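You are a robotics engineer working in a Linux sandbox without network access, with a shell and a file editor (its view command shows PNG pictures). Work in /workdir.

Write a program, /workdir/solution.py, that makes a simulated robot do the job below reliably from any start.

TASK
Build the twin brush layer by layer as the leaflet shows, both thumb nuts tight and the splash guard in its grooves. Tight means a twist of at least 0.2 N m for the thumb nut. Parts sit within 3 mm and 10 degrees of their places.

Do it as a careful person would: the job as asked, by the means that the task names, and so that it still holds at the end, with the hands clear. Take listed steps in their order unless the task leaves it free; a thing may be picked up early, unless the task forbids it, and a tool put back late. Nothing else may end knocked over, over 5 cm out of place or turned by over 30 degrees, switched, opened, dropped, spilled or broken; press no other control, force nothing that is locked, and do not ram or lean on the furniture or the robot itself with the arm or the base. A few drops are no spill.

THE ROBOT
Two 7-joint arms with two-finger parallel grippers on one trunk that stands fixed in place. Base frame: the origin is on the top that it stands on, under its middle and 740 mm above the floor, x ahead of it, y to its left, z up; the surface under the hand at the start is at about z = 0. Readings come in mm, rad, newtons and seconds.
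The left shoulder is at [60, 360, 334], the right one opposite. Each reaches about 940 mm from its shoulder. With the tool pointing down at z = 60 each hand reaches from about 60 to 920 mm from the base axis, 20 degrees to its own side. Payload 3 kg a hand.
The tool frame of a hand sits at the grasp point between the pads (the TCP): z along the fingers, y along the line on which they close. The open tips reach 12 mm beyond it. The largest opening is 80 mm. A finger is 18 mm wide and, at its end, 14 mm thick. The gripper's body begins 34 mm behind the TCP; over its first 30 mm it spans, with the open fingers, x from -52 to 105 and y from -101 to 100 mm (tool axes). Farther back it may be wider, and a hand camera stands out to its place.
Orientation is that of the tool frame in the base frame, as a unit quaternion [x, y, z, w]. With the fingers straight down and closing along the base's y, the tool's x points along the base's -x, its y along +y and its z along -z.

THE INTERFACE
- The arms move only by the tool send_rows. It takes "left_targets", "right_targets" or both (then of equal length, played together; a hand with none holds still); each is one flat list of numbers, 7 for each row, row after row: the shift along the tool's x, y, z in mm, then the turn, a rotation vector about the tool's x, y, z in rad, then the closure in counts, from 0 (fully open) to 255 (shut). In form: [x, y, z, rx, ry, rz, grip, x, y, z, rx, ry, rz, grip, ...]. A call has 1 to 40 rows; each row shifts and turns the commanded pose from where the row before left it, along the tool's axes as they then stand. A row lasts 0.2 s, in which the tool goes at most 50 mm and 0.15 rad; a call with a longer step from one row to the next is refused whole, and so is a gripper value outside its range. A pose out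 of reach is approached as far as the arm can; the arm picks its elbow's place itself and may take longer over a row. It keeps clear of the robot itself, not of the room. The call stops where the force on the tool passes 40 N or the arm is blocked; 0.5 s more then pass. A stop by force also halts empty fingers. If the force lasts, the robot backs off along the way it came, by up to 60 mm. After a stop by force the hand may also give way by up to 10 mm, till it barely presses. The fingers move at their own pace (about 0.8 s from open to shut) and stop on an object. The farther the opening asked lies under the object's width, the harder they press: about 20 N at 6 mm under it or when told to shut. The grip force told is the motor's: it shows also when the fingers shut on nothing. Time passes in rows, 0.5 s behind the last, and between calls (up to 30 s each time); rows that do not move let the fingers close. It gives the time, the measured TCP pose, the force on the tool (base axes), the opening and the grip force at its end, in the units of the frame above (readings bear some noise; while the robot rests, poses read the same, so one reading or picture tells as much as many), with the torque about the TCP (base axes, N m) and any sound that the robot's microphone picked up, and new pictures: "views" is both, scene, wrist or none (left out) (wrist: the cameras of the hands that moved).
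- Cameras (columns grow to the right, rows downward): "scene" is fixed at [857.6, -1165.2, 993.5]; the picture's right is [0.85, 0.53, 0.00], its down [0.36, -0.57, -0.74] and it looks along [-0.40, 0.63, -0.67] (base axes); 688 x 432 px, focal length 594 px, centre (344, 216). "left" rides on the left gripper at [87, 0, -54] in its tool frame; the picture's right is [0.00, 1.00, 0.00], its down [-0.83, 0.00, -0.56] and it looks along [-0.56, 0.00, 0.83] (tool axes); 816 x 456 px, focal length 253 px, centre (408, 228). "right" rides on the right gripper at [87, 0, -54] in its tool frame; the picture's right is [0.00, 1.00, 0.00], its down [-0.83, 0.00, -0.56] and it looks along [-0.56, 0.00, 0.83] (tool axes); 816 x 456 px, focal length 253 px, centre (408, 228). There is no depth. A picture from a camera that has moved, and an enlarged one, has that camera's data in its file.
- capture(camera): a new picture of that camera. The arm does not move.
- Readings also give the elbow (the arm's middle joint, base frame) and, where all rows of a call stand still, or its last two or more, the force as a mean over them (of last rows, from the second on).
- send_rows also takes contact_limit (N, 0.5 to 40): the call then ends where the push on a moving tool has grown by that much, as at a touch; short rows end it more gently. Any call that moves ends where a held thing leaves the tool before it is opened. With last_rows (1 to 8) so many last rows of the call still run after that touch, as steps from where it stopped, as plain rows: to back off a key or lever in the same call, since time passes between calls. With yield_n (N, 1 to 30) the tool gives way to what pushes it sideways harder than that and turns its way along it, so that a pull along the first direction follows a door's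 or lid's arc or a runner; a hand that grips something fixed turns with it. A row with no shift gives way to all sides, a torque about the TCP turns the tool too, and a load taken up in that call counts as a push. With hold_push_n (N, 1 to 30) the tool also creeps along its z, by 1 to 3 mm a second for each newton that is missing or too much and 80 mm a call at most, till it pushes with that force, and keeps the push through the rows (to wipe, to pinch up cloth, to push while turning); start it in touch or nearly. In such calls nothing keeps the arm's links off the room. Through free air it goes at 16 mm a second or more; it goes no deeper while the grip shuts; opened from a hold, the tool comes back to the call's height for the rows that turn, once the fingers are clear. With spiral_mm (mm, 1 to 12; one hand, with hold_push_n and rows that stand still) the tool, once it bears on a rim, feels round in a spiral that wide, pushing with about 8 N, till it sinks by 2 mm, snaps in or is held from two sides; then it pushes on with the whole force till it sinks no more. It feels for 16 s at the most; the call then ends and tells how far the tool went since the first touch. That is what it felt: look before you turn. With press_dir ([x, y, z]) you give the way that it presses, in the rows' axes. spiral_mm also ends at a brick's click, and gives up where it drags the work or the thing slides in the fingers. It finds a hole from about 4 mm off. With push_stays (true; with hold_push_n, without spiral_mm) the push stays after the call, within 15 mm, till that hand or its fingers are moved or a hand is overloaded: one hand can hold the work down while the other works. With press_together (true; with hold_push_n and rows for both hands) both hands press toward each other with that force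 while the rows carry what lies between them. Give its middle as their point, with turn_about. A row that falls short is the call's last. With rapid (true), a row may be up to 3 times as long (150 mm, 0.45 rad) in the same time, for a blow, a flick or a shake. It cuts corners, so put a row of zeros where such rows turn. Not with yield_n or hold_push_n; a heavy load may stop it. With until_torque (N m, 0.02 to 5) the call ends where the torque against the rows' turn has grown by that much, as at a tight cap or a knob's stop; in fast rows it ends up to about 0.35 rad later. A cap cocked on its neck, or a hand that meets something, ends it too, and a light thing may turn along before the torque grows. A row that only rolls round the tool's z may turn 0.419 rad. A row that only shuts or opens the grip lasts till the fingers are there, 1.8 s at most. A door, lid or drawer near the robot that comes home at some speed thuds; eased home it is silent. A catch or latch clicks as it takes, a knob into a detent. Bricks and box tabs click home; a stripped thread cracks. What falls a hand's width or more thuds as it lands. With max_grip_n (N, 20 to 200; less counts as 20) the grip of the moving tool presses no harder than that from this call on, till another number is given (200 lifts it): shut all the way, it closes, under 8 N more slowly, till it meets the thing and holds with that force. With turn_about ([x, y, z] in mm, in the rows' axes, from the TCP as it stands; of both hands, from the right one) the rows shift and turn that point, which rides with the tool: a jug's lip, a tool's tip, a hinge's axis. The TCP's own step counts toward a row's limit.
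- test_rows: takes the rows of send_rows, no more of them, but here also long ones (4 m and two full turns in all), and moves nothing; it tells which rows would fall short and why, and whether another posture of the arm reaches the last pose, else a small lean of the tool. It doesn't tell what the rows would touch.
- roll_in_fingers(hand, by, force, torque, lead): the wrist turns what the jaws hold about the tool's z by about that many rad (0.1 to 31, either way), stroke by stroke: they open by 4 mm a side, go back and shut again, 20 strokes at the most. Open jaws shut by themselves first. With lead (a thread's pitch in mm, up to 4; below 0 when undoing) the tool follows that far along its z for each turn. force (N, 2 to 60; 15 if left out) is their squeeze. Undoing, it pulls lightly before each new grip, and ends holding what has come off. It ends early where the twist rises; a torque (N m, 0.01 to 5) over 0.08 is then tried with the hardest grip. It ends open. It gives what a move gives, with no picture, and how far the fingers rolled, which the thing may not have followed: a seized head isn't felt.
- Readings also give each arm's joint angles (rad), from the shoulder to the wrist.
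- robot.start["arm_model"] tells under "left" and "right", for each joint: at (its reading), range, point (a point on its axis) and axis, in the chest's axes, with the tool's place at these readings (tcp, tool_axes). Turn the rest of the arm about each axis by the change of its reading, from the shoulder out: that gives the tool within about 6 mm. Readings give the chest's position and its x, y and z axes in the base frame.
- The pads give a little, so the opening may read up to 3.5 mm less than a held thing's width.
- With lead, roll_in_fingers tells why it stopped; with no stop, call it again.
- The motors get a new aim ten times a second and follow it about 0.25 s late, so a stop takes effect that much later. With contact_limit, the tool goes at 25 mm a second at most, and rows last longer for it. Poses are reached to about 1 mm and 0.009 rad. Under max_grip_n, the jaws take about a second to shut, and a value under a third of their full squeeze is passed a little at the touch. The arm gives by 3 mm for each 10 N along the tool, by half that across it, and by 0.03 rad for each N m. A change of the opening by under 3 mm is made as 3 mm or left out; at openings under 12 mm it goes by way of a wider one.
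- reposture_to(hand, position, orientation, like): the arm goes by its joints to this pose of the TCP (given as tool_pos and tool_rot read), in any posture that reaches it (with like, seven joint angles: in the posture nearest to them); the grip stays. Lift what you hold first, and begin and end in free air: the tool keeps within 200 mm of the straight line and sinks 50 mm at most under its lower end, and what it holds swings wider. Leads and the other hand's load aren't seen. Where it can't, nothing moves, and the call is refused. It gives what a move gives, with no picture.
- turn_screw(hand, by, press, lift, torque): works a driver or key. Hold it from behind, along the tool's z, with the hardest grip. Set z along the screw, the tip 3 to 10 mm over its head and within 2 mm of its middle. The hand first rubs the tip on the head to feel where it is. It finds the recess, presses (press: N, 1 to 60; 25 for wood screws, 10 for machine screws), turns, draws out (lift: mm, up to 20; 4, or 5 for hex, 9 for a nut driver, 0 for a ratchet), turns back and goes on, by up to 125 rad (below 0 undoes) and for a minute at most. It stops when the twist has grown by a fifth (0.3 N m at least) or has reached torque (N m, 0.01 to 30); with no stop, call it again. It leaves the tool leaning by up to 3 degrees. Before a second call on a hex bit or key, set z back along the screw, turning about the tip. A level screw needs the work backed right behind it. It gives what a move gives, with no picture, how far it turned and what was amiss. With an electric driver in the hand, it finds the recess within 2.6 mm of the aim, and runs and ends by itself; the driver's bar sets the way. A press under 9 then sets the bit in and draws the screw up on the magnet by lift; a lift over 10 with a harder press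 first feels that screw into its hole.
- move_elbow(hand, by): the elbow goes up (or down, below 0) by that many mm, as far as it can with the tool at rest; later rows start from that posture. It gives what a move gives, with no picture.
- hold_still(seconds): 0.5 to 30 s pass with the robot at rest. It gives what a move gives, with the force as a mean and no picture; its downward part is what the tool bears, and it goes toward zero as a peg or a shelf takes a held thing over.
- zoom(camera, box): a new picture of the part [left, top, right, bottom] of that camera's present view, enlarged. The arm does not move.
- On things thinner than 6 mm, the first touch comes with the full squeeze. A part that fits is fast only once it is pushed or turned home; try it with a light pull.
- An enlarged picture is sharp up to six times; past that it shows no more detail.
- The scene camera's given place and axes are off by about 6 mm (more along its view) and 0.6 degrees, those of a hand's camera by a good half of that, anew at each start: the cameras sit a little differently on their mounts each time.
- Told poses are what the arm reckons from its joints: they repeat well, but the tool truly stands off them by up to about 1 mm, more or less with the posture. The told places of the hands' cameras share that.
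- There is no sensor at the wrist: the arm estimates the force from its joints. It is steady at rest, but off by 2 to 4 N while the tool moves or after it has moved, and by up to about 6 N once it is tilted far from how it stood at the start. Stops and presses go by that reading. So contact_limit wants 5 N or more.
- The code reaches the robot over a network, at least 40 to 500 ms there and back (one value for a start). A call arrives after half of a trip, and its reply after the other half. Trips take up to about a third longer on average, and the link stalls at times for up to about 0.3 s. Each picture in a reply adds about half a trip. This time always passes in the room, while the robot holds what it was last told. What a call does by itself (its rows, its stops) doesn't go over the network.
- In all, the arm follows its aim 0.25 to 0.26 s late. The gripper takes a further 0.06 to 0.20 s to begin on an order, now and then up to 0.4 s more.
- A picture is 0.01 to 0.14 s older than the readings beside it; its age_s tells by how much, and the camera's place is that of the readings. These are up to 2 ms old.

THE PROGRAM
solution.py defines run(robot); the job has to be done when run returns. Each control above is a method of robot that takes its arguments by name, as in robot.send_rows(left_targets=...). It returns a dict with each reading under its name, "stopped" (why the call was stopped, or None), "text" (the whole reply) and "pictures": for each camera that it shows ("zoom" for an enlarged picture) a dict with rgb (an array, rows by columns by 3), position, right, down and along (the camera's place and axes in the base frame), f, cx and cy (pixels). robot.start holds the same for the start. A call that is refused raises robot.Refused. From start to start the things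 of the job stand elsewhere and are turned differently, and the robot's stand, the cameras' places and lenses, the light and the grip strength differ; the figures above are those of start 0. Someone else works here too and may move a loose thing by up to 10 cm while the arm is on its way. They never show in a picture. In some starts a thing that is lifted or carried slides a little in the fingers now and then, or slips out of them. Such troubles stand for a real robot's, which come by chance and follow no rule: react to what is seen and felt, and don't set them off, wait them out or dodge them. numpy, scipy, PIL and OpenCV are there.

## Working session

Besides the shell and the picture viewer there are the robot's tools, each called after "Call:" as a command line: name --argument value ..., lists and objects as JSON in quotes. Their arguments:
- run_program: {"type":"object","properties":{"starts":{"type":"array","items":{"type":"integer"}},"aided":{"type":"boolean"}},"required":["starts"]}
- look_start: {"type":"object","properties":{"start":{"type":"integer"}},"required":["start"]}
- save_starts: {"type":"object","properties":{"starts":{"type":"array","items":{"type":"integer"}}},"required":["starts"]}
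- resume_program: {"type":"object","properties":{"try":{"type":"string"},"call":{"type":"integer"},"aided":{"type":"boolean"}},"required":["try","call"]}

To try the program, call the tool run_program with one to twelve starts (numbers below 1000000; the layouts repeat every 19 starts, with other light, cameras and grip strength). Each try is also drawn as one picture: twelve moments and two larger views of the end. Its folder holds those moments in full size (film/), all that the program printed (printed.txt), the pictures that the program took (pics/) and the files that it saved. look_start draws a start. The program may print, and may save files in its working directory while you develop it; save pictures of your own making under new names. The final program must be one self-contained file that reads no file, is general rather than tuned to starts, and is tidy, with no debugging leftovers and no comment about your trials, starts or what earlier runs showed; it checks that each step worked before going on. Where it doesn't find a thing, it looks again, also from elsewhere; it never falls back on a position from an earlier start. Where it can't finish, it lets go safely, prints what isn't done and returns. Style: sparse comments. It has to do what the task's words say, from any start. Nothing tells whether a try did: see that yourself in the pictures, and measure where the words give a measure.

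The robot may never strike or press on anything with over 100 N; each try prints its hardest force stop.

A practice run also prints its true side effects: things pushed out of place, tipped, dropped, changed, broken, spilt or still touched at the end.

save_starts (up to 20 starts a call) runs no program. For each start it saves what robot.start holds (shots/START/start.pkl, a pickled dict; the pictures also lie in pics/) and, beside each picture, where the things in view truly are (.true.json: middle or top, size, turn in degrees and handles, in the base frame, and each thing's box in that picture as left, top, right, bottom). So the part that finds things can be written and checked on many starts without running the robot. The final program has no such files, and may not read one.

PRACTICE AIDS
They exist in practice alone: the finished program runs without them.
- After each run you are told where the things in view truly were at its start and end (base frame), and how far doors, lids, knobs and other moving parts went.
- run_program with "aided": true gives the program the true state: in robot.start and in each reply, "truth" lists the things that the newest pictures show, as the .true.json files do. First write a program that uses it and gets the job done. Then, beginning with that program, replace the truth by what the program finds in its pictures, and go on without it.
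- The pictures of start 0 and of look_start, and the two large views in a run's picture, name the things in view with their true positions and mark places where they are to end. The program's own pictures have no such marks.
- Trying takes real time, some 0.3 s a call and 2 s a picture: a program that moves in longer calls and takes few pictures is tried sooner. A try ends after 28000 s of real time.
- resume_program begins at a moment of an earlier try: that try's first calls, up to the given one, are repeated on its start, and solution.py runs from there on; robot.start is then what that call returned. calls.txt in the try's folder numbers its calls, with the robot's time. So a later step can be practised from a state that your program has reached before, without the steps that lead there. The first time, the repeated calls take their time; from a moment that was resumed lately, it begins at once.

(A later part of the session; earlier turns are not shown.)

View /workdir/v/a.png

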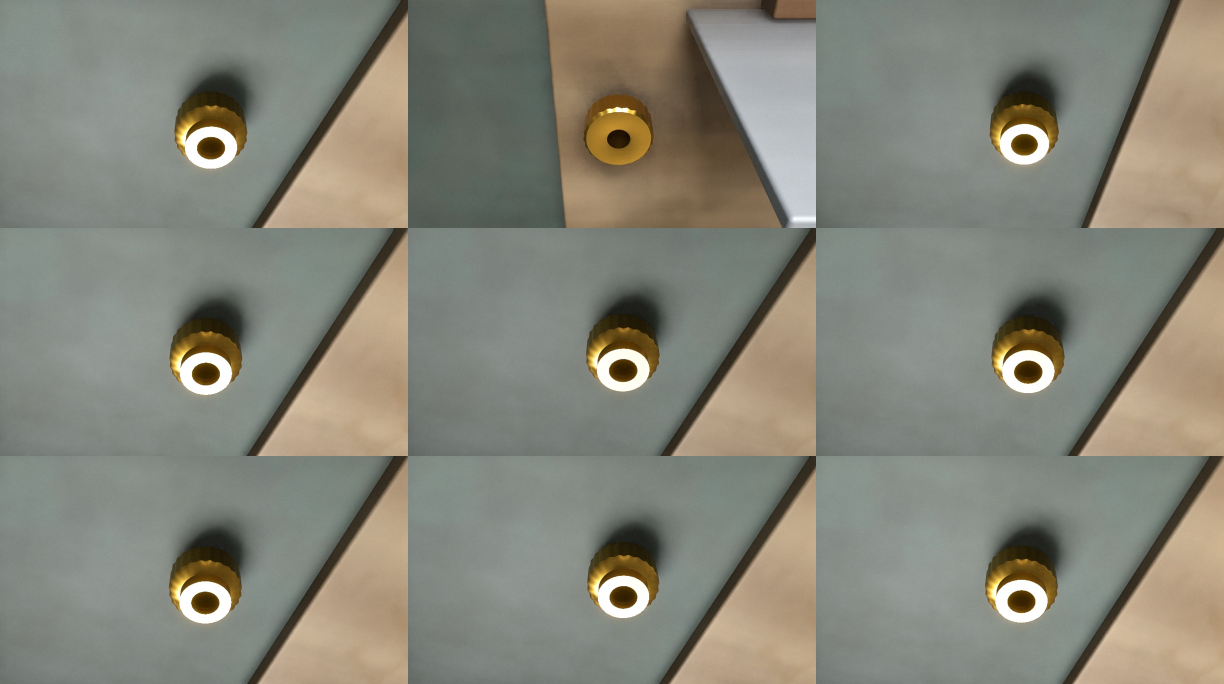

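```bash
cd /workdir; ls; wc -l src/*; cat src/a_head.py src/a_const.py src/b_geom.py src/c_arm.py
```

```text
__pycache__
ba.pkl
ba.py
basefit.pkl
build.py
dv.py
ed.py
ev.py
ev1.py
fitbase.py
fitdisc.py
g1.py
hard.pkl
lg.sh
lib0.py
mk.sh
mont.py
pics
plan_all.py
resume.py
runs
s.py
s2.py
shots
sim_all.py
solution.py
src
src_023
src_035
src_050
src_052
start0
t2.py
tri.py
v
x
    22 src/a_const.py
    14 src/a_head.py
   105 src/b_geom.py
   189 src/c_arm.py
   180 src/d_fit.py
    44 src/dev_collect.py
    40 src/dev_log.py
    54 src/dev_phys.py
    96 src/dev_stage1.py
    87 src/e_see.py
    65 src/f_models.py
   140 src/g_kinds.py
   236 src/h_room.py
   708 src/i_job.py
    21 src/x_roll.py
  2001 total
"""Builds the twin brush: seven layers on two hex shafts, bridge bar, two thumb nuts, splash guard.

Lengths are in mm, poses are 4x4 matrices in the robot's base frame.
"""
import itertools
from dataclasses import dataclass, replace
from functools import partial

import cv2
import numpy as np
from scipy.optimize import least_squares
from scipy.spatial import cKDTree
from scipy.spatial.transform import Rotation


UP = np.array([0.0, 0.0, 1.0])

FULL_OPENING, FINGER_REACH = 80.0, 12.0
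WRIST_BACK, WRIST_ASIDE = 207.0, 88.0
TRAVEL_Z = 200.0
STAND_OFF = 70.0
PARKING = np.array([280.0, 260.0, 420.0])

# The kit, in the axes of its base: x from the left shaft to the right one, y towards the guard, z from the table.
SHAFT_X, PLATE_Z, SHOULDER_Z, TIP_Z = 26.0, 25.0, 117.8, 145.9
PLATE_X, PLATE_Y = (-73.0, 73.0), (-45.0, 60.2)
POST_Z, GROOVE_Y = 50.45, 50.3
BOARD_X, BOARD_Y, BOARD_Z = (-420.0, 420.0), (-150.0, 170.0), 9.0
LAYER = 14.0
BAR_HALF = np.array([42.0, 13.0, 4.5])
GUARD_HALF = np.array([65.5, 2.0, 50.0])
HOLDER_HALF = np.array([41.0, 9.0, 10.0])
CORRIDOR = 130.0  # from the guard's holder to the middle of the gap between it and the base
THREAD_LEAD = 1.25
STROKE = 4.4
NUT_TORQUE, MOST_TORQUE, WRIST_FRICTION = 0.2, 0.7, 0.1
# ---------------------------------------------------------------- geometry

def pose(position=(0, 0, 0), rotvec=(0, 0, 0)):
    T = np.eye(4)
    T[:3, :3] = Rotation.from_rotvec(np.array(rotvec, float)).as_matrix()
    T[:3, 3] = position
    return T


def level(position, yaw=0.0):
    return pose(position, (0, 0, yaw))


def shifted(T, by):
    return pose(by) @ T


def moved_to(T, place):
    return shifted(T, place - T[:3, 3])


def raised_to(T, z):
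    return shifted(T, (0, 0, z - T[2, 3]))


def apply(T, points):
    return np.asarray(points, float) @ T[:3, :3].T + T[:3, 3]


def inverse(T):
    return np.linalg.inv(T)


def unit(v):
    return v / np.maximum(np.linalg.norm(v, axis=-1, keepdims=True), 1e-9)


def wrap(angle, period=2 * np.pi):
    return (angle + period / 2) % period - period / 2


def ramp(x, low, high):
    return np.clip((x - low) / (high - low), 0, 1)


def heading(v):
    return np.arctan2(v[1], v[0])


def gap(a, b):
    """Level distance between two points."""
    return float(np.hypot(a[0] - b[0], a[1] - b[1]))


def rotvec_of(T):
    return Rotation.from_matrix(T[:3, :3]).as_rotvec()


def apart(A, B):
    """About how far the hand's outer parts go between two poses."""
    return float(np.linalg.norm(A[:3, 3] - B[:3, 3]) + 50 * np.linalg.norm(A[:3, :3] - B[:3, :3]))


def swing(a, b):
    """The shortest rotation vector from direction a to direction b."""
    axis = np.cross(a, b)
    return unit(axis) * np.arctan2(np.linalg.norm(axis), np.dot(a, b))


def tilt_of(T):
    return float(np.arccos(np.clip(T[2, 2], -1, 1)))


def lean_of(H):
    """How far the hand leans, camera side up, against the axis of a thing that has this pose in the tool's axes."""
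    return float(np.arctan2(H[0, 2], -H[2, 2]))


def hand_pose(position, yaw, tilt=(0, 0, 0)):
    """Fingers down, the camera's side towards yaw, then tilted about the base axes."""
    return pose(position, tilt) @ level((0, 0, 0), yaw) @ pose(rotvec=(np.pi, 0, 0))


def yaw_and_tilt(T):
    tilt = swing(-UP, T[:3, 2])
    return heading(Rotation.from_rotvec(-tilt).apply(T[:3, 0].copy())), tilt


def grid(*spans, step):
    axes = [np.linspace(a, b, int(np.ceil((b - a) / step)) + 1) for a, b in spans]
    return np.stack(np.meshgrid(*axes, indexing='ij'), -1).reshape(-1, len(spans))


def ring_points(radius, z, count):
    a = np.arange(count) * 2 * np.pi / count
    return np.c_[radius * np.cos(a), radius * np.sin(a), np.full(count, z)]


def column(radius, bottom, top, step=5.0):
    count = int(max(8, 2 * np.pi * radius / step))
    wall = [ring_points(radius, z, count) for (z,) in grid((bottom, top), step=step)]
    lid = [ring_points(r, top, count) for r in np.arange(0, radius, 7.0)]
    return np.vstack(wall + lid)


# ---------------------------------------------------------------- arms

class Trouble(Exception):
    """A step went wrong."""


class View:
    """A picture with the pose of the camera that took it."""

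    def __init__(self, picture, camera):
        self.rgb, self.camera = np.asarray(picture['rgb']), camera
        self.f, self.centre = float(picture['f']), np.array([picture['cx'], picture['cy']], float) - 0.5
        self.size = np.array(self.rgb.shape[1::-1])

    @property
    def eye(self):
        return self.camera[:3, 3]

    def depth(self, points):
        return (np.asarray(points, float) - self.eye) @ self.camera[:3, 2]

    def project(self, points):
        q = (np.asarray(points, float) - self.eye) @ self.camera[:3, :3]
        return self.centre + self.f * q[..., :2] / np.maximum(q[..., 2:], 1e-3)

    def shows(self, points, border=2):
        px = self.project(points)
        return (self.depth(points) > 1) & np.all((px >= border) & (px < self.size - border), -1)


class Arm:
    def __init__(self, robot, name, shared):
        self.robot, self.name, self.shared = robot, name, shared
        start = robot.start
        model = start['arm_model'][name]
        self.shoulder = np.add(start['chest position'], model['point'][0])
        self.wrist_middle = np.mean(model['range'][6])
        self.wrist_sense = np.sign(np.dot(model['axis'][6], model['tool_axes'][2]))
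        self.easy_roll = -self.wrist_sense * self.wrist_middle
        self.aim = self.pose
        told = start['pictures'][name]
        axes = Rotation.from_matrix(np.c_[told['right'], told['down'], told['along']])
        self.mount = inverse(self.pose) @ pose(told['position'], axes.as_rotvec())
        self.width = FULL_OPENING

    def read(self, key):
        return np.array(self.shared['readings'][f'{self.name}_{key}'], float)

    @property
    def pose(self):
        T = pose(self.read('tool_pos'))
        T[:3, :3] = Rotation.from_quat(self.read('tool_rot')).as_matrix()
        return T

    @property
    def opening(self):
        return float(self.read('opening'))

    def roll(self, T):
        """The hand's turn away from the middle of the wrist's range."""
        return wrap(yaw_and_tilt(T)[0] - np.pi - heading(T[:3, 3] - self.shoulder) - self.easy_roll)

    def wrist(self, T):
        """Where the forearm ends."""
        z = T[:3, 2]
        back = T[:3, 3] - WRIST_BACK * z
        inward = self.shoulder - back
        return back + WRIST_ASIDE * unit(inward - (inward @ z) * z)

    def fold(self, T):
        return float(np.linalg.norm(self.wrist(T) - self.shoulder))

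    def suits(self, T):
        return abs(self.roll(T)) < 2.8 and 190 < self.fold(T) < 730

    def strain(self, T):
        """How near the pose brings the wrist or the elbow to its stop."""
        return ramp(abs(self.roll(T)), 2.2, 2.8) + ramp(self.fold(T), 250, 190) + ramp(self.fold(T), 670, 730)

    def turn_to(self, T):
        return np.hypot(self.roll(T) - self.roll(self.aim), np.linalg.norm(yaw_and_tilt(T)[1] - yaw_and_tilt(self.aim)[1]))

    def path(self, goals, step, turn, start=None):
        """Poses through the goals, rolling the way that stays within the wrist's range."""
        poses, here = [], self.aim if start is None else start
        for goal in goals:
            (yaw, tilt), (end_yaw, end_tilt) = yaw_and_tilt(here), yaw_and_tilt(goal)
            a, b = here[:3, 3], goal[:3, 3]
            by = self.roll(goal) - self.roll(here) + wrap(heading(b - self.shoulder) - heading(a - self.shoulder))
            angle = np.hypot(by, np.linalg.norm(end_tilt - tilt))
            count = int(max(1, np.ceil(np.linalg.norm(b - a) / step), np.ceil(angle / turn)))
            for k in np.arange(1, count + 1) / count:
                poses.append(hand_pose(a + k * (b - a), yaw + k * by, tilt + k * (end_tilt - tilt)))
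            here = goal
        return poses

    def rows(self, poses):
        grip = float(round(255 * (1 - np.clip(self.width / FULL_OPENING, 0, 1))))
        steps = [inverse(a) @ b for a, b in zip([self.aim] + poses, poses)]
        return {f'{self.name}_targets': [float(x) for s in steps for x in (*s[:3, 3], *rotvec_of(s), grip)]}

    def reaches(self, *goals):
        try:
            reply = self.robot.test_rows(**self.rows(self.path(goals, 400, 0.7)))
        except self.robot.Refused:
            return False
        return 'short' not in reply['text']

    def note(self, reply, aim=None):
        """Takes over the readings and keeps track of the commanded pose, which the arm follows within 1 mm."""
        self.shared['readings'] = reply
        miss = inverse(self.aim if aim is None else aim) @ self.pose
        off = max(np.linalg.norm(miss[:3, 3]), 100 * np.linalg.norm(rotvec_of(miss)))
        if aim is None or reply['stopped'] or off > 3:
            self.aim = self.pose
        else:
            self.aim = aim @ pose(0.25 * miss[:3, 3], 0.25 * rotvec_of(miss))
        return not reply['stopped'] and off < 8

    def move(self, *goals, step=45.0, turn=0.13, **options):
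        """True if the hand got there without a stop."""
        poses = self.path([goal for goal in goals for _ in range(2)], step, turn)[:-1]
        for k in range(0, len(poses), 40):
            part = poses[k:k + 40]
            if not self.note(self.robot.send_rows(**self.rows(part), **options), part[-1]):
                return False
        return True

    def go(self, *goals, **options):
        if not self.move(*goals, **options):
            log('GO FAILED', self.name, [g[:3, 3].round().tolist() for g in goals], self.pose[:3, 3], words(self.shared['readings']))  # dev
            raise Trouble(f'the {self.name} arm did not get where it was sent')

    def descend(self, goal, stages, limit):
        """Comes down gently in stages, each reckoned from where the hand really stands, which works off the joints' friction."""
        for above in stages:
            self.aim = self.pose
            arrived = self.move(shifted(goal, above * UP), step=4, contact_limit=limit)
            log('   stage', above, (self.pose - goal)[:3, 3], np.degrees(rotvec_of(self.pose @ inverse(goal))), self.read('ft_force'), arrived)  # dev
            if not arrived:
                return False
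        return True

    def grip(self, width, **options):
        self.width = width
        self.note(self.robot.send_rows(**self.rows([self.aim]), **options), self.aim)

    def spin(self, by, lead=0.0, turn=0.4, **options):
        """Rolls about the tool's z, following a thread of this lead. True if nothing stopped it."""
        angles = np.linspace(0, by, int(abs(by) / turn) + 2)[1:]
        poses = [self.aim @ level((0, 0, lead * angle / (2 * np.pi)), angle) for angle in angles]
        return self.note(self.robot.send_rows(**self.rows(poses), **options), poses[-1])

    def wind(self, to=0.0):
        """Rolls the wrist till it stands this far from the middle of its range."""
        self.spin(to + self.wrist_sense * (self.wrist_middle - self.read('joint angles')[6]))

    @property
    def twist(self):
        """How far the upper arm is turned out of its usual posture."""
        return abs(self.read('joint angles')[2])

    def raise_elbow(self):
        self.note(self.robot.move_elbow(hand=self.name, by=200), self.aim)

    def reposture(self, T):
        """Goes by the joints to this pose, in the posture that the arm began with."""
        like = [*self.robot.start[f'{self.name}_joint angles'][:6], self.wrist_middle]
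        self.note(self.robot.reposture_to(hand=self.name, position=T[:3, 3].tolist(), like=[float(q) for q in like],
                                          orientation=Rotation.from_matrix(T[:3, :3]).as_quat().tolist()))

    def view(self, picture):
        """The camera is placed by the tool's pose, so that what is seen and what is moved share one frame."""
        return View(picture, self.pose @ self.mount)

    def look(self):
        return self.view(self.robot.capture(camera=self.name)['pictures'][self.name])

    def zoom(self, points):
        """An enlarged picture that holds these points."""
        whole = self.view(self.robot.start['pictures'][self.name])
        px = np.clip(whole.project(points), 0, whole.size)
        size = np.clip(np.max(np.ptp(px, axis=0) / whole.size), 1 / 6, 1) * whole.size
        corner = np.clip((px.min(0) + px.max(0) - size) / 2, 0, whole.size - size)
        box = [int(round(x)) for x in (*corner, *(corner + size))]
        picture = self.robot.zoom(camera=self.name, box=box)['pictures']['zoom']
        return self.view(picture)
```

```bash
cd /workdir; cat src/d_fit.py src/e_see.py
```

```text
# ---------------------------------------------------------------- fitting outlines to pictures
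# A model is a function of the eye's place (in the thing's axes) that gives rows [point, tangent] of its visible edges.

def line(a, b, step=2.0):
    a, b = np.array(a, float), np.array(b, float)
    count = max(2, int(round(np.linalg.norm(b - a) / step)))
    k = 0.08 + 0.84 * (np.arange(count)[:, None] + 0.5) / count
    return np.c_[a + k * (b - a), np.tile(unit(b - a), (count, 1))]


def polygon(corners, step=2.0):
    return np.vstack([line(a, b, step) for a, b in zip(corners, np.roll(corners, -1, 0))])


def rectangle(x0, x1, y0, y1, z, step=3.0):
    return polygon(np.array([(x0, y0, z), (x1, y0, z), (x1, y1, z), (x0, y1, z)]), step)


def circle(radius, z, count=48, x=0.0):
    p = ring_points(1.0, 0.0, count)
    return np.c_[p * radius + (x, 0, z), np.cross(UP, p)]


def block(half, eye, step):
    """The edges of a box that the eye sees."""
    rows = []
    for axis in range(3):
        for signs in itertools.product((-1, 1), repeat=2):
            middle, reach = np.insert(signs, axis, 0) * half, np.eye(3)[axis] * half
            if np.any(np.sign(middle) * eye > half):
                rows.append(line(middle - reach, middle + reach, min(step, half[axis] / 2)))
    return np.vstack(rows)


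def facing(rim, eye):
    """Those rows of a level, anticlockwise rim whose outer wall faces the eye."""
    return np.sum(np.cross(rim[:, 3:], UP) * (eye - rim[:, :3]), 1) > 0


def flanks(radius, bottom, top, eye, x=0.0, step=2.0):
    """The two outlines of an upright cylinder."""
    towards = eye - (x, 0, 0)
    spread = np.arccos(min(1.0, radius / max(np.hypot(*towards[:2]), 1e-6)))
    if spread < 0.5:
        return np.zeros((0, 6))
    feet = [np.array([x + radius * np.cos(a), radius * np.sin(a), 0]) for a in heading(towards) + np.array([spread, -spread])]
    return np.vstack([line(p + bottom * UP, p + top * UP, step) for p in feet])


def beside_pole(edges, eye, x, radius, bottom, top):
    """Those rows that an upright pole at (x, 0) does not hide."""
    ray = eye - edges[:, :3]
    offset = (x, 0) - edges[:, :2]
    k = np.sum(offset * ray[:, :2], 1) / np.maximum(np.sum(ray[:, :2] ** 2, 1), 1e-6)
    k = np.clip(k, np.maximum((bottom - edges[:, 2]) / ray[:, 2], 0), np.maximum((top - edges[:, 2]) / ray[:, 2], 0))
    return (np.linalg.norm(k[:, None] * ray[:, :2] - offset, axis=1) > radius) | (edges[:, 2] > top)


def trace(view, edges, T):
    """Pixels and picture normals of edges placed by T."""
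    points = apply(T, edges[:, :3])
    px = view.project(points)
    along = unit(view.project(points + 0.3 * edges[:, 3:] @ T[:3, :3].T) - px)
    return px, np.c_[-along[:, 1], along[:, 0]]


def visible(view, model, T):
    edges = model(apply(inverse(T), view.eye))
    return edges[view.shows(apply(T, edges[:, :3]))]


def pixels_per_mm(view, T):
    return view.f / max(float(view.depth(T[:3, 3])), 20.0)


def toned(view):
    if not hasattr(view, 'toned'):
        view.toned = cv2.GaussianBlur(np.sqrt(view.rgb.astype(np.float32) + 4), (0, 0), 1.0)
    return view.toned


def edge_maps(view, shrink, bins=12):
    """For each direction, how clearly an edge with that normal lies at or near each pixel."""
    small = cv2.resize(toned(view), None, fx=1 / shrink, fy=1 / shrink, interpolation=cv2.INTER_AREA)
    gx, gy = (cv2.Sobel(small, cv2.CV_32F, *d, scale=1 / 8) for d in ((1, 0), (0, 1)))
    xx, xy, yy = (np.sum(a * b, 2) for a, b in ((gx, gx), (gx, gy), (gy, gy)))
    size = np.sqrt(xx + yy)
    clear = size / (size + 0.35) * (size > 0.75 * cv2.dilate(size, np.ones((3, 3), np.uint8)))
    angle = 0.5 * np.arctan2(2 * xy, xx - yy)
    maps = [clear * np.abs(np.cos(angle - k * np.pi / bins)) ** 12 for k in range(bins)]
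    maps = [cv2.GaussianBlur(cv2.dilate(m, np.ones((2, 2), np.uint8)), (0, 0), 0.9) for m in maps]
    return np.stack(maps)


def search(views, model, guesses, shifts, keep, grain=0.7):
    """The best few of the guessed poses, each tried at all the shifts."""
    scores = np.zeros((len(guesses), len(shifts)))
    for view in views:
        shrink = max(1.0, grain * pixels_per_mm(view, guesses[0]))
        maps = np.pad(edge_maps(view, shrink), ((0, 0), (1, 1), (1, 1)))
        bins, height, width = maps.shape
        for score, T in zip(scores, guesses):
            edges = model(apply(inverse(T), view.eye))
            edges = edges[np.linspace(0, len(edges) - 1, min(len(edges), 140)).astype(int)]
            direction = np.round(heading(trace(view, edges, T)[1].T) * bins / np.pi).astype(int) % bins
            px = (view.project(apply(T, edges[:, :3]) + shifts[:, None]) + 0.5) / shrink + 1.25
            x, y = np.clip(px, 0, (width - 1, height - 1)).astype(int).transpose(2, 0, 1)
            score += maps[direction, y, x].mean(1)
    return [shifted(guesses[k], shifts[scores[k].argmax()]) for k in np.argsort(-scores.max(1))[:keep]]


def match(view, edges, T, reach):
    """For each edge row the nearest strong picture edge within reach (px): place, normal, weight."""
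    px, normal = trace(view, edges, T)
    steps = np.arange(-np.ceil(reach) - 2, np.ceil(reach) + 3)
    profile = 0
    for side in (-2, 0, 2):
        at = (px + side * normal[:, ::-1] * (1, -1))[:, None] + steps[:, None] * normal[:, None]
        profile = profile + cv2.remap(toned(view), at.astype(np.float32), None, cv2.INTER_LINEAR,
                                      borderMode=cv2.BORDER_REPLICATE) / 3
    slope = np.linalg.norm(profile[:, 2:] - profile[:, :-2], axis=2) / 2
    before, here, after = slope[:, :-2], slope[:, 1:-1], slope[:, 2:]
    worth = (here >= before) * (here > after) * here / (here + 0.5) * np.exp(-0.5 * (steps[2:-2] / (0.8 * reach)) ** 2)
    at = (np.arange(len(px)), worth.argmax(1))
    bend = np.minimum(before[at] - 2 * here[at] + after[at], -1e-6)
    offset = steps[2:-2][at[1]] + np.clip(0.5 * (before[at] - after[at]) / bend, -0.5, 0.5)
    weight = (worth[at] > 0) * here[at] ** 2 / (here[at] ** 2 + 0.2 ** 2)
    return px + offset[:, None] * normal, normal, weight


def support(view, model, T):
    """The share of the model's edges that the picture bears out."""
    edges = visible(view, model, T)
    if len(edges) < 12:
        return 0.0
    tolerance = max(1.0, 0.15 * pixels_per_mm(view, T))
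    target, normal, weight = match(view, edges, T, 2 * tolerance)
    miss = np.sum((trace(view, edges, T)[0] - target) * normal, 1)
    whole = len(model(apply(inverse(T), view.eye)))
    return float(np.sum(weight * np.exp(-0.5 * (miss / tolerance) ** 2)) / max(len(edges), 0.7 * whole))


def mean_support(views, model, T):
    return float(np.mean([support(view, model, T) for view in views]))


def refine(views, model, T, reaches=(1.6, 1.0, 0.6, 0.4, 0.3), free=(0, 1, 2, 3, 4, 5)):
    """Pulls the model onto the picture edges; reaches in mm, free among its own shifts and turns."""
    free = list(free)
    for reach in reaches:
        rows, misses = [], []
        for view in views:
            edges = visible(view, model, T)
            if len(edges) < 12:
                continue
            pixels = max(2.0, reach * pixels_per_mm(view, T))
            target, normal, weight = match(view, edges, T, pixels)
            miss = np.sum((target - trace(view, edges, T)[0]) * normal, 1)
            weight = np.sqrt(weight / (1 + (miss / (0.35 * pixels)) ** 2))
            q = (apply(T, edges[:, :3]) - view.eye) @ view.camera[:3, :3]
            pull = np.c_[normal, -np.sum(normal * q[:, :2], 1) / q[:, 2]] * view.f / q[:, 2:]
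            pull = pull @ view.camera[:3, :3].T @ T[:3, :3]
            rows.append(np.c_[pull, np.cross(edges[:, :3], pull)][:, free] * weight[:, None])
            misses.append(miss * weight)
        if not rows:
            break
        J, miss = np.vstack(rows), np.concatenate(misses)
        change = np.zeros(6)
        change[free] = np.linalg.solve(J.T @ J + np.diag(np.repeat([0.1, 40.0], 3)[free]), J.T @ miss)
        T = T @ pose(change[:3], change[3:])
    return T


def best_fit(views, model, guesses, shifts, keep=3, grain=0.7, free=(0, 1, 2, 3, 4, 5)):
    """The pose that the pictures bear out best, and how well."""
    reaches = (2.5 * grain, 1.6 * grain, 1.0, 0.6, 0.4, 0.3)
    fits = [refine(views, model, T, reaches, free) for T in search(views, model, guesses, shifts, keep, grain)]
    return max(((T, mean_support(views, model, T)) for T in fits), key=lambda fit: fit[1])


# ---------------------------------------------------------------- spotting things by colour

class Plan:
    """A picture redrawn as seen from straight above, on a lattice of points."""

    def __init__(self, view, points, in_sight=True):
        self.step = gap(points[0, 0], points[0, 1])
        self.seen = view.shows(points, 0) & in_sight
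        self.steep = self.seen & (unit(points - view.eye)[..., 2] < -0.55)
        rgb = cv2.remap(np.float32(view.rgb), np.float32(view.project(points)), None, cv2.INTER_LINEAR,
                        borderMode=cv2.BORDER_REPLICATE)
        self.r, self.g, self.b = np.log(rgb + 6).transpose(2, 0, 1)

    def offsets(self, radius):
        count = int(radius / self.step)
        return np.mgrid[-count:count + 1, -count:count + 1] * self.step

    def mean(self, values, mask):
        kernel = np.float32(mask) / np.sum(mask)
        return cv2.filter2D(np.float32(values * self.seen), -1, kernel, borderType=cv2.BORDER_CONSTANT)

    def around(self, values, inner, outer):
        r = np.hypot(*self.offsets(outer))
        return self.mean(values, (r >= inner) & (r <= outer))

    def excess(self, values, width):
        """By how much each patch that is narrower than width stands out from its surroundings."""
        return cv2.morphologyEx(values, cv2.MORPH_TOPHAT, np.uint8(np.hypot(*self.offsets(width / 2)) <= width / 2))

    def likeness(self, kind):
        r, g, b, around = self.r, self.g, self.b, self.around
        yellow = ramp(self.excess(np.maximum(g - b, 0.2), 34), 0.15, 0.45) * ramp(r - g, 0.75, 0.55)
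        if kind == 'base':
            return around(ramp(np.minimum(g - r, 3 * (g - b) + 0.4), 0.1, 0.6), 0, 50)
        if kind in ('blue ring', 'yellow ring'):
            colour = yellow if kind == 'yellow ring' else ramp(b - r, 0.35, 0.8)
            return around(colour, 16, 26) - around(colour, 36, 44) - 0.6 * around(colour, 0, 11)
        if kind == 'thumb nut':
            return around(yellow, 5, 11) - 2 * around(yellow, 22, 32)
        if kind == 'bridge bar':
            return 2.3 * around(ramp(r - g - np.maximum(g - b, 0), 0.2, 0.5), 0, 42)
        if kind == 'spacer':
            white = ramp(self.excess(b, 30), 0.1, 0.45) * ramp(np.abs(b - r), 0.8, 0.5)
            return around(white, 9, 16) - around(white, 22, 28) - 0.3 * around(white, 0, 5)
        ridge, (y, x) = ramp(self.excess(b, 12), 0.03, 0.25), self.offsets(64)
        strips = [(np.abs(x * np.sin(a) - y * np.cos(a)) < 1.8) & (np.hypot(x, y) < 64) for a in np.radians(np.arange(0, 180, 4))]
        return np.max([self.mean(ridge, strip) for strip in strips], 0) - around(ridge, 0, 64)


def pale_quads(view):
    """The corners of the pale four-cornered patches in a picture."""
    paleness = cv2.GaussianBlur(view.rgb, (0, 0), 0.7).min(2)
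    for least in np.geomspace(45, 235, 18):
        mask = cv2.morphologyEx(np.uint8(paleness > least), cv2.MORPH_OPEN, np.ones((3, 3), np.uint8))
        for outline in cv2.findContours(mask, cv2.RETR_LIST, cv2.CHAIN_APPROX_SIMPLE)[0]:
            area, hull = cv2.contourArea(outline), cv2.convexHull(outline)
            quad = cv2.approxPolyDP(hull, 0.03 * cv2.arcLength(hull, True), True)
            if 500 < area < 30000 and len(quad) == 4 and 0.85 * area < cv2.contourArea(quad) < 1.2 * area:
                yield np.float64(quad[:, 0])


def plate_poses(view, half):
    """The poses in which a plate of this size would show as one of those patches."""
    corners = np.array([(-1, 0, -1), (1, 0, -1), (1, 0, 1), (-1, 0, 1)]) * half
    lens = np.array([(view.f, 0, view.centre[0]), (0, view.f, view.centre[1]), (0, 0, 1)])
    for quad, first in itertools.product(pale_quads(view), (0, 1)):
        _, turns, places, misses = cv2.solvePnPGeneric(corners, np.roll(quad, first, 0), lens, None, flags=cv2.SOLVEPNP_IPPE)
        for turn, place, miss in zip(turns, places, misses):
            if miss[0] < 2.5:
                T = view.camera @ pose(place.ravel(), turn.ravel())
                yield T if T[2, 2] > 0 else T @ pose(rotvec=(np.pi, 0, 0))


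def lattice(across, along, z, step):
    u, v = np.meshgrid(np.arange(*across, step), np.arange(*along, step))
    return np.dstack([u, v, np.full(u.shape, float(z))])


def peaks(points, score, least, apart):
    """The places where the score is highest, best first."""
    score, found = score.copy(), []
    while score.max() > least:
        found.append(points[np.unravel_index(score.argmax(), score.shape)])
        score[np.linalg.norm(points - found[-1], axis=2) < apart] = -np.inf
    return found
```

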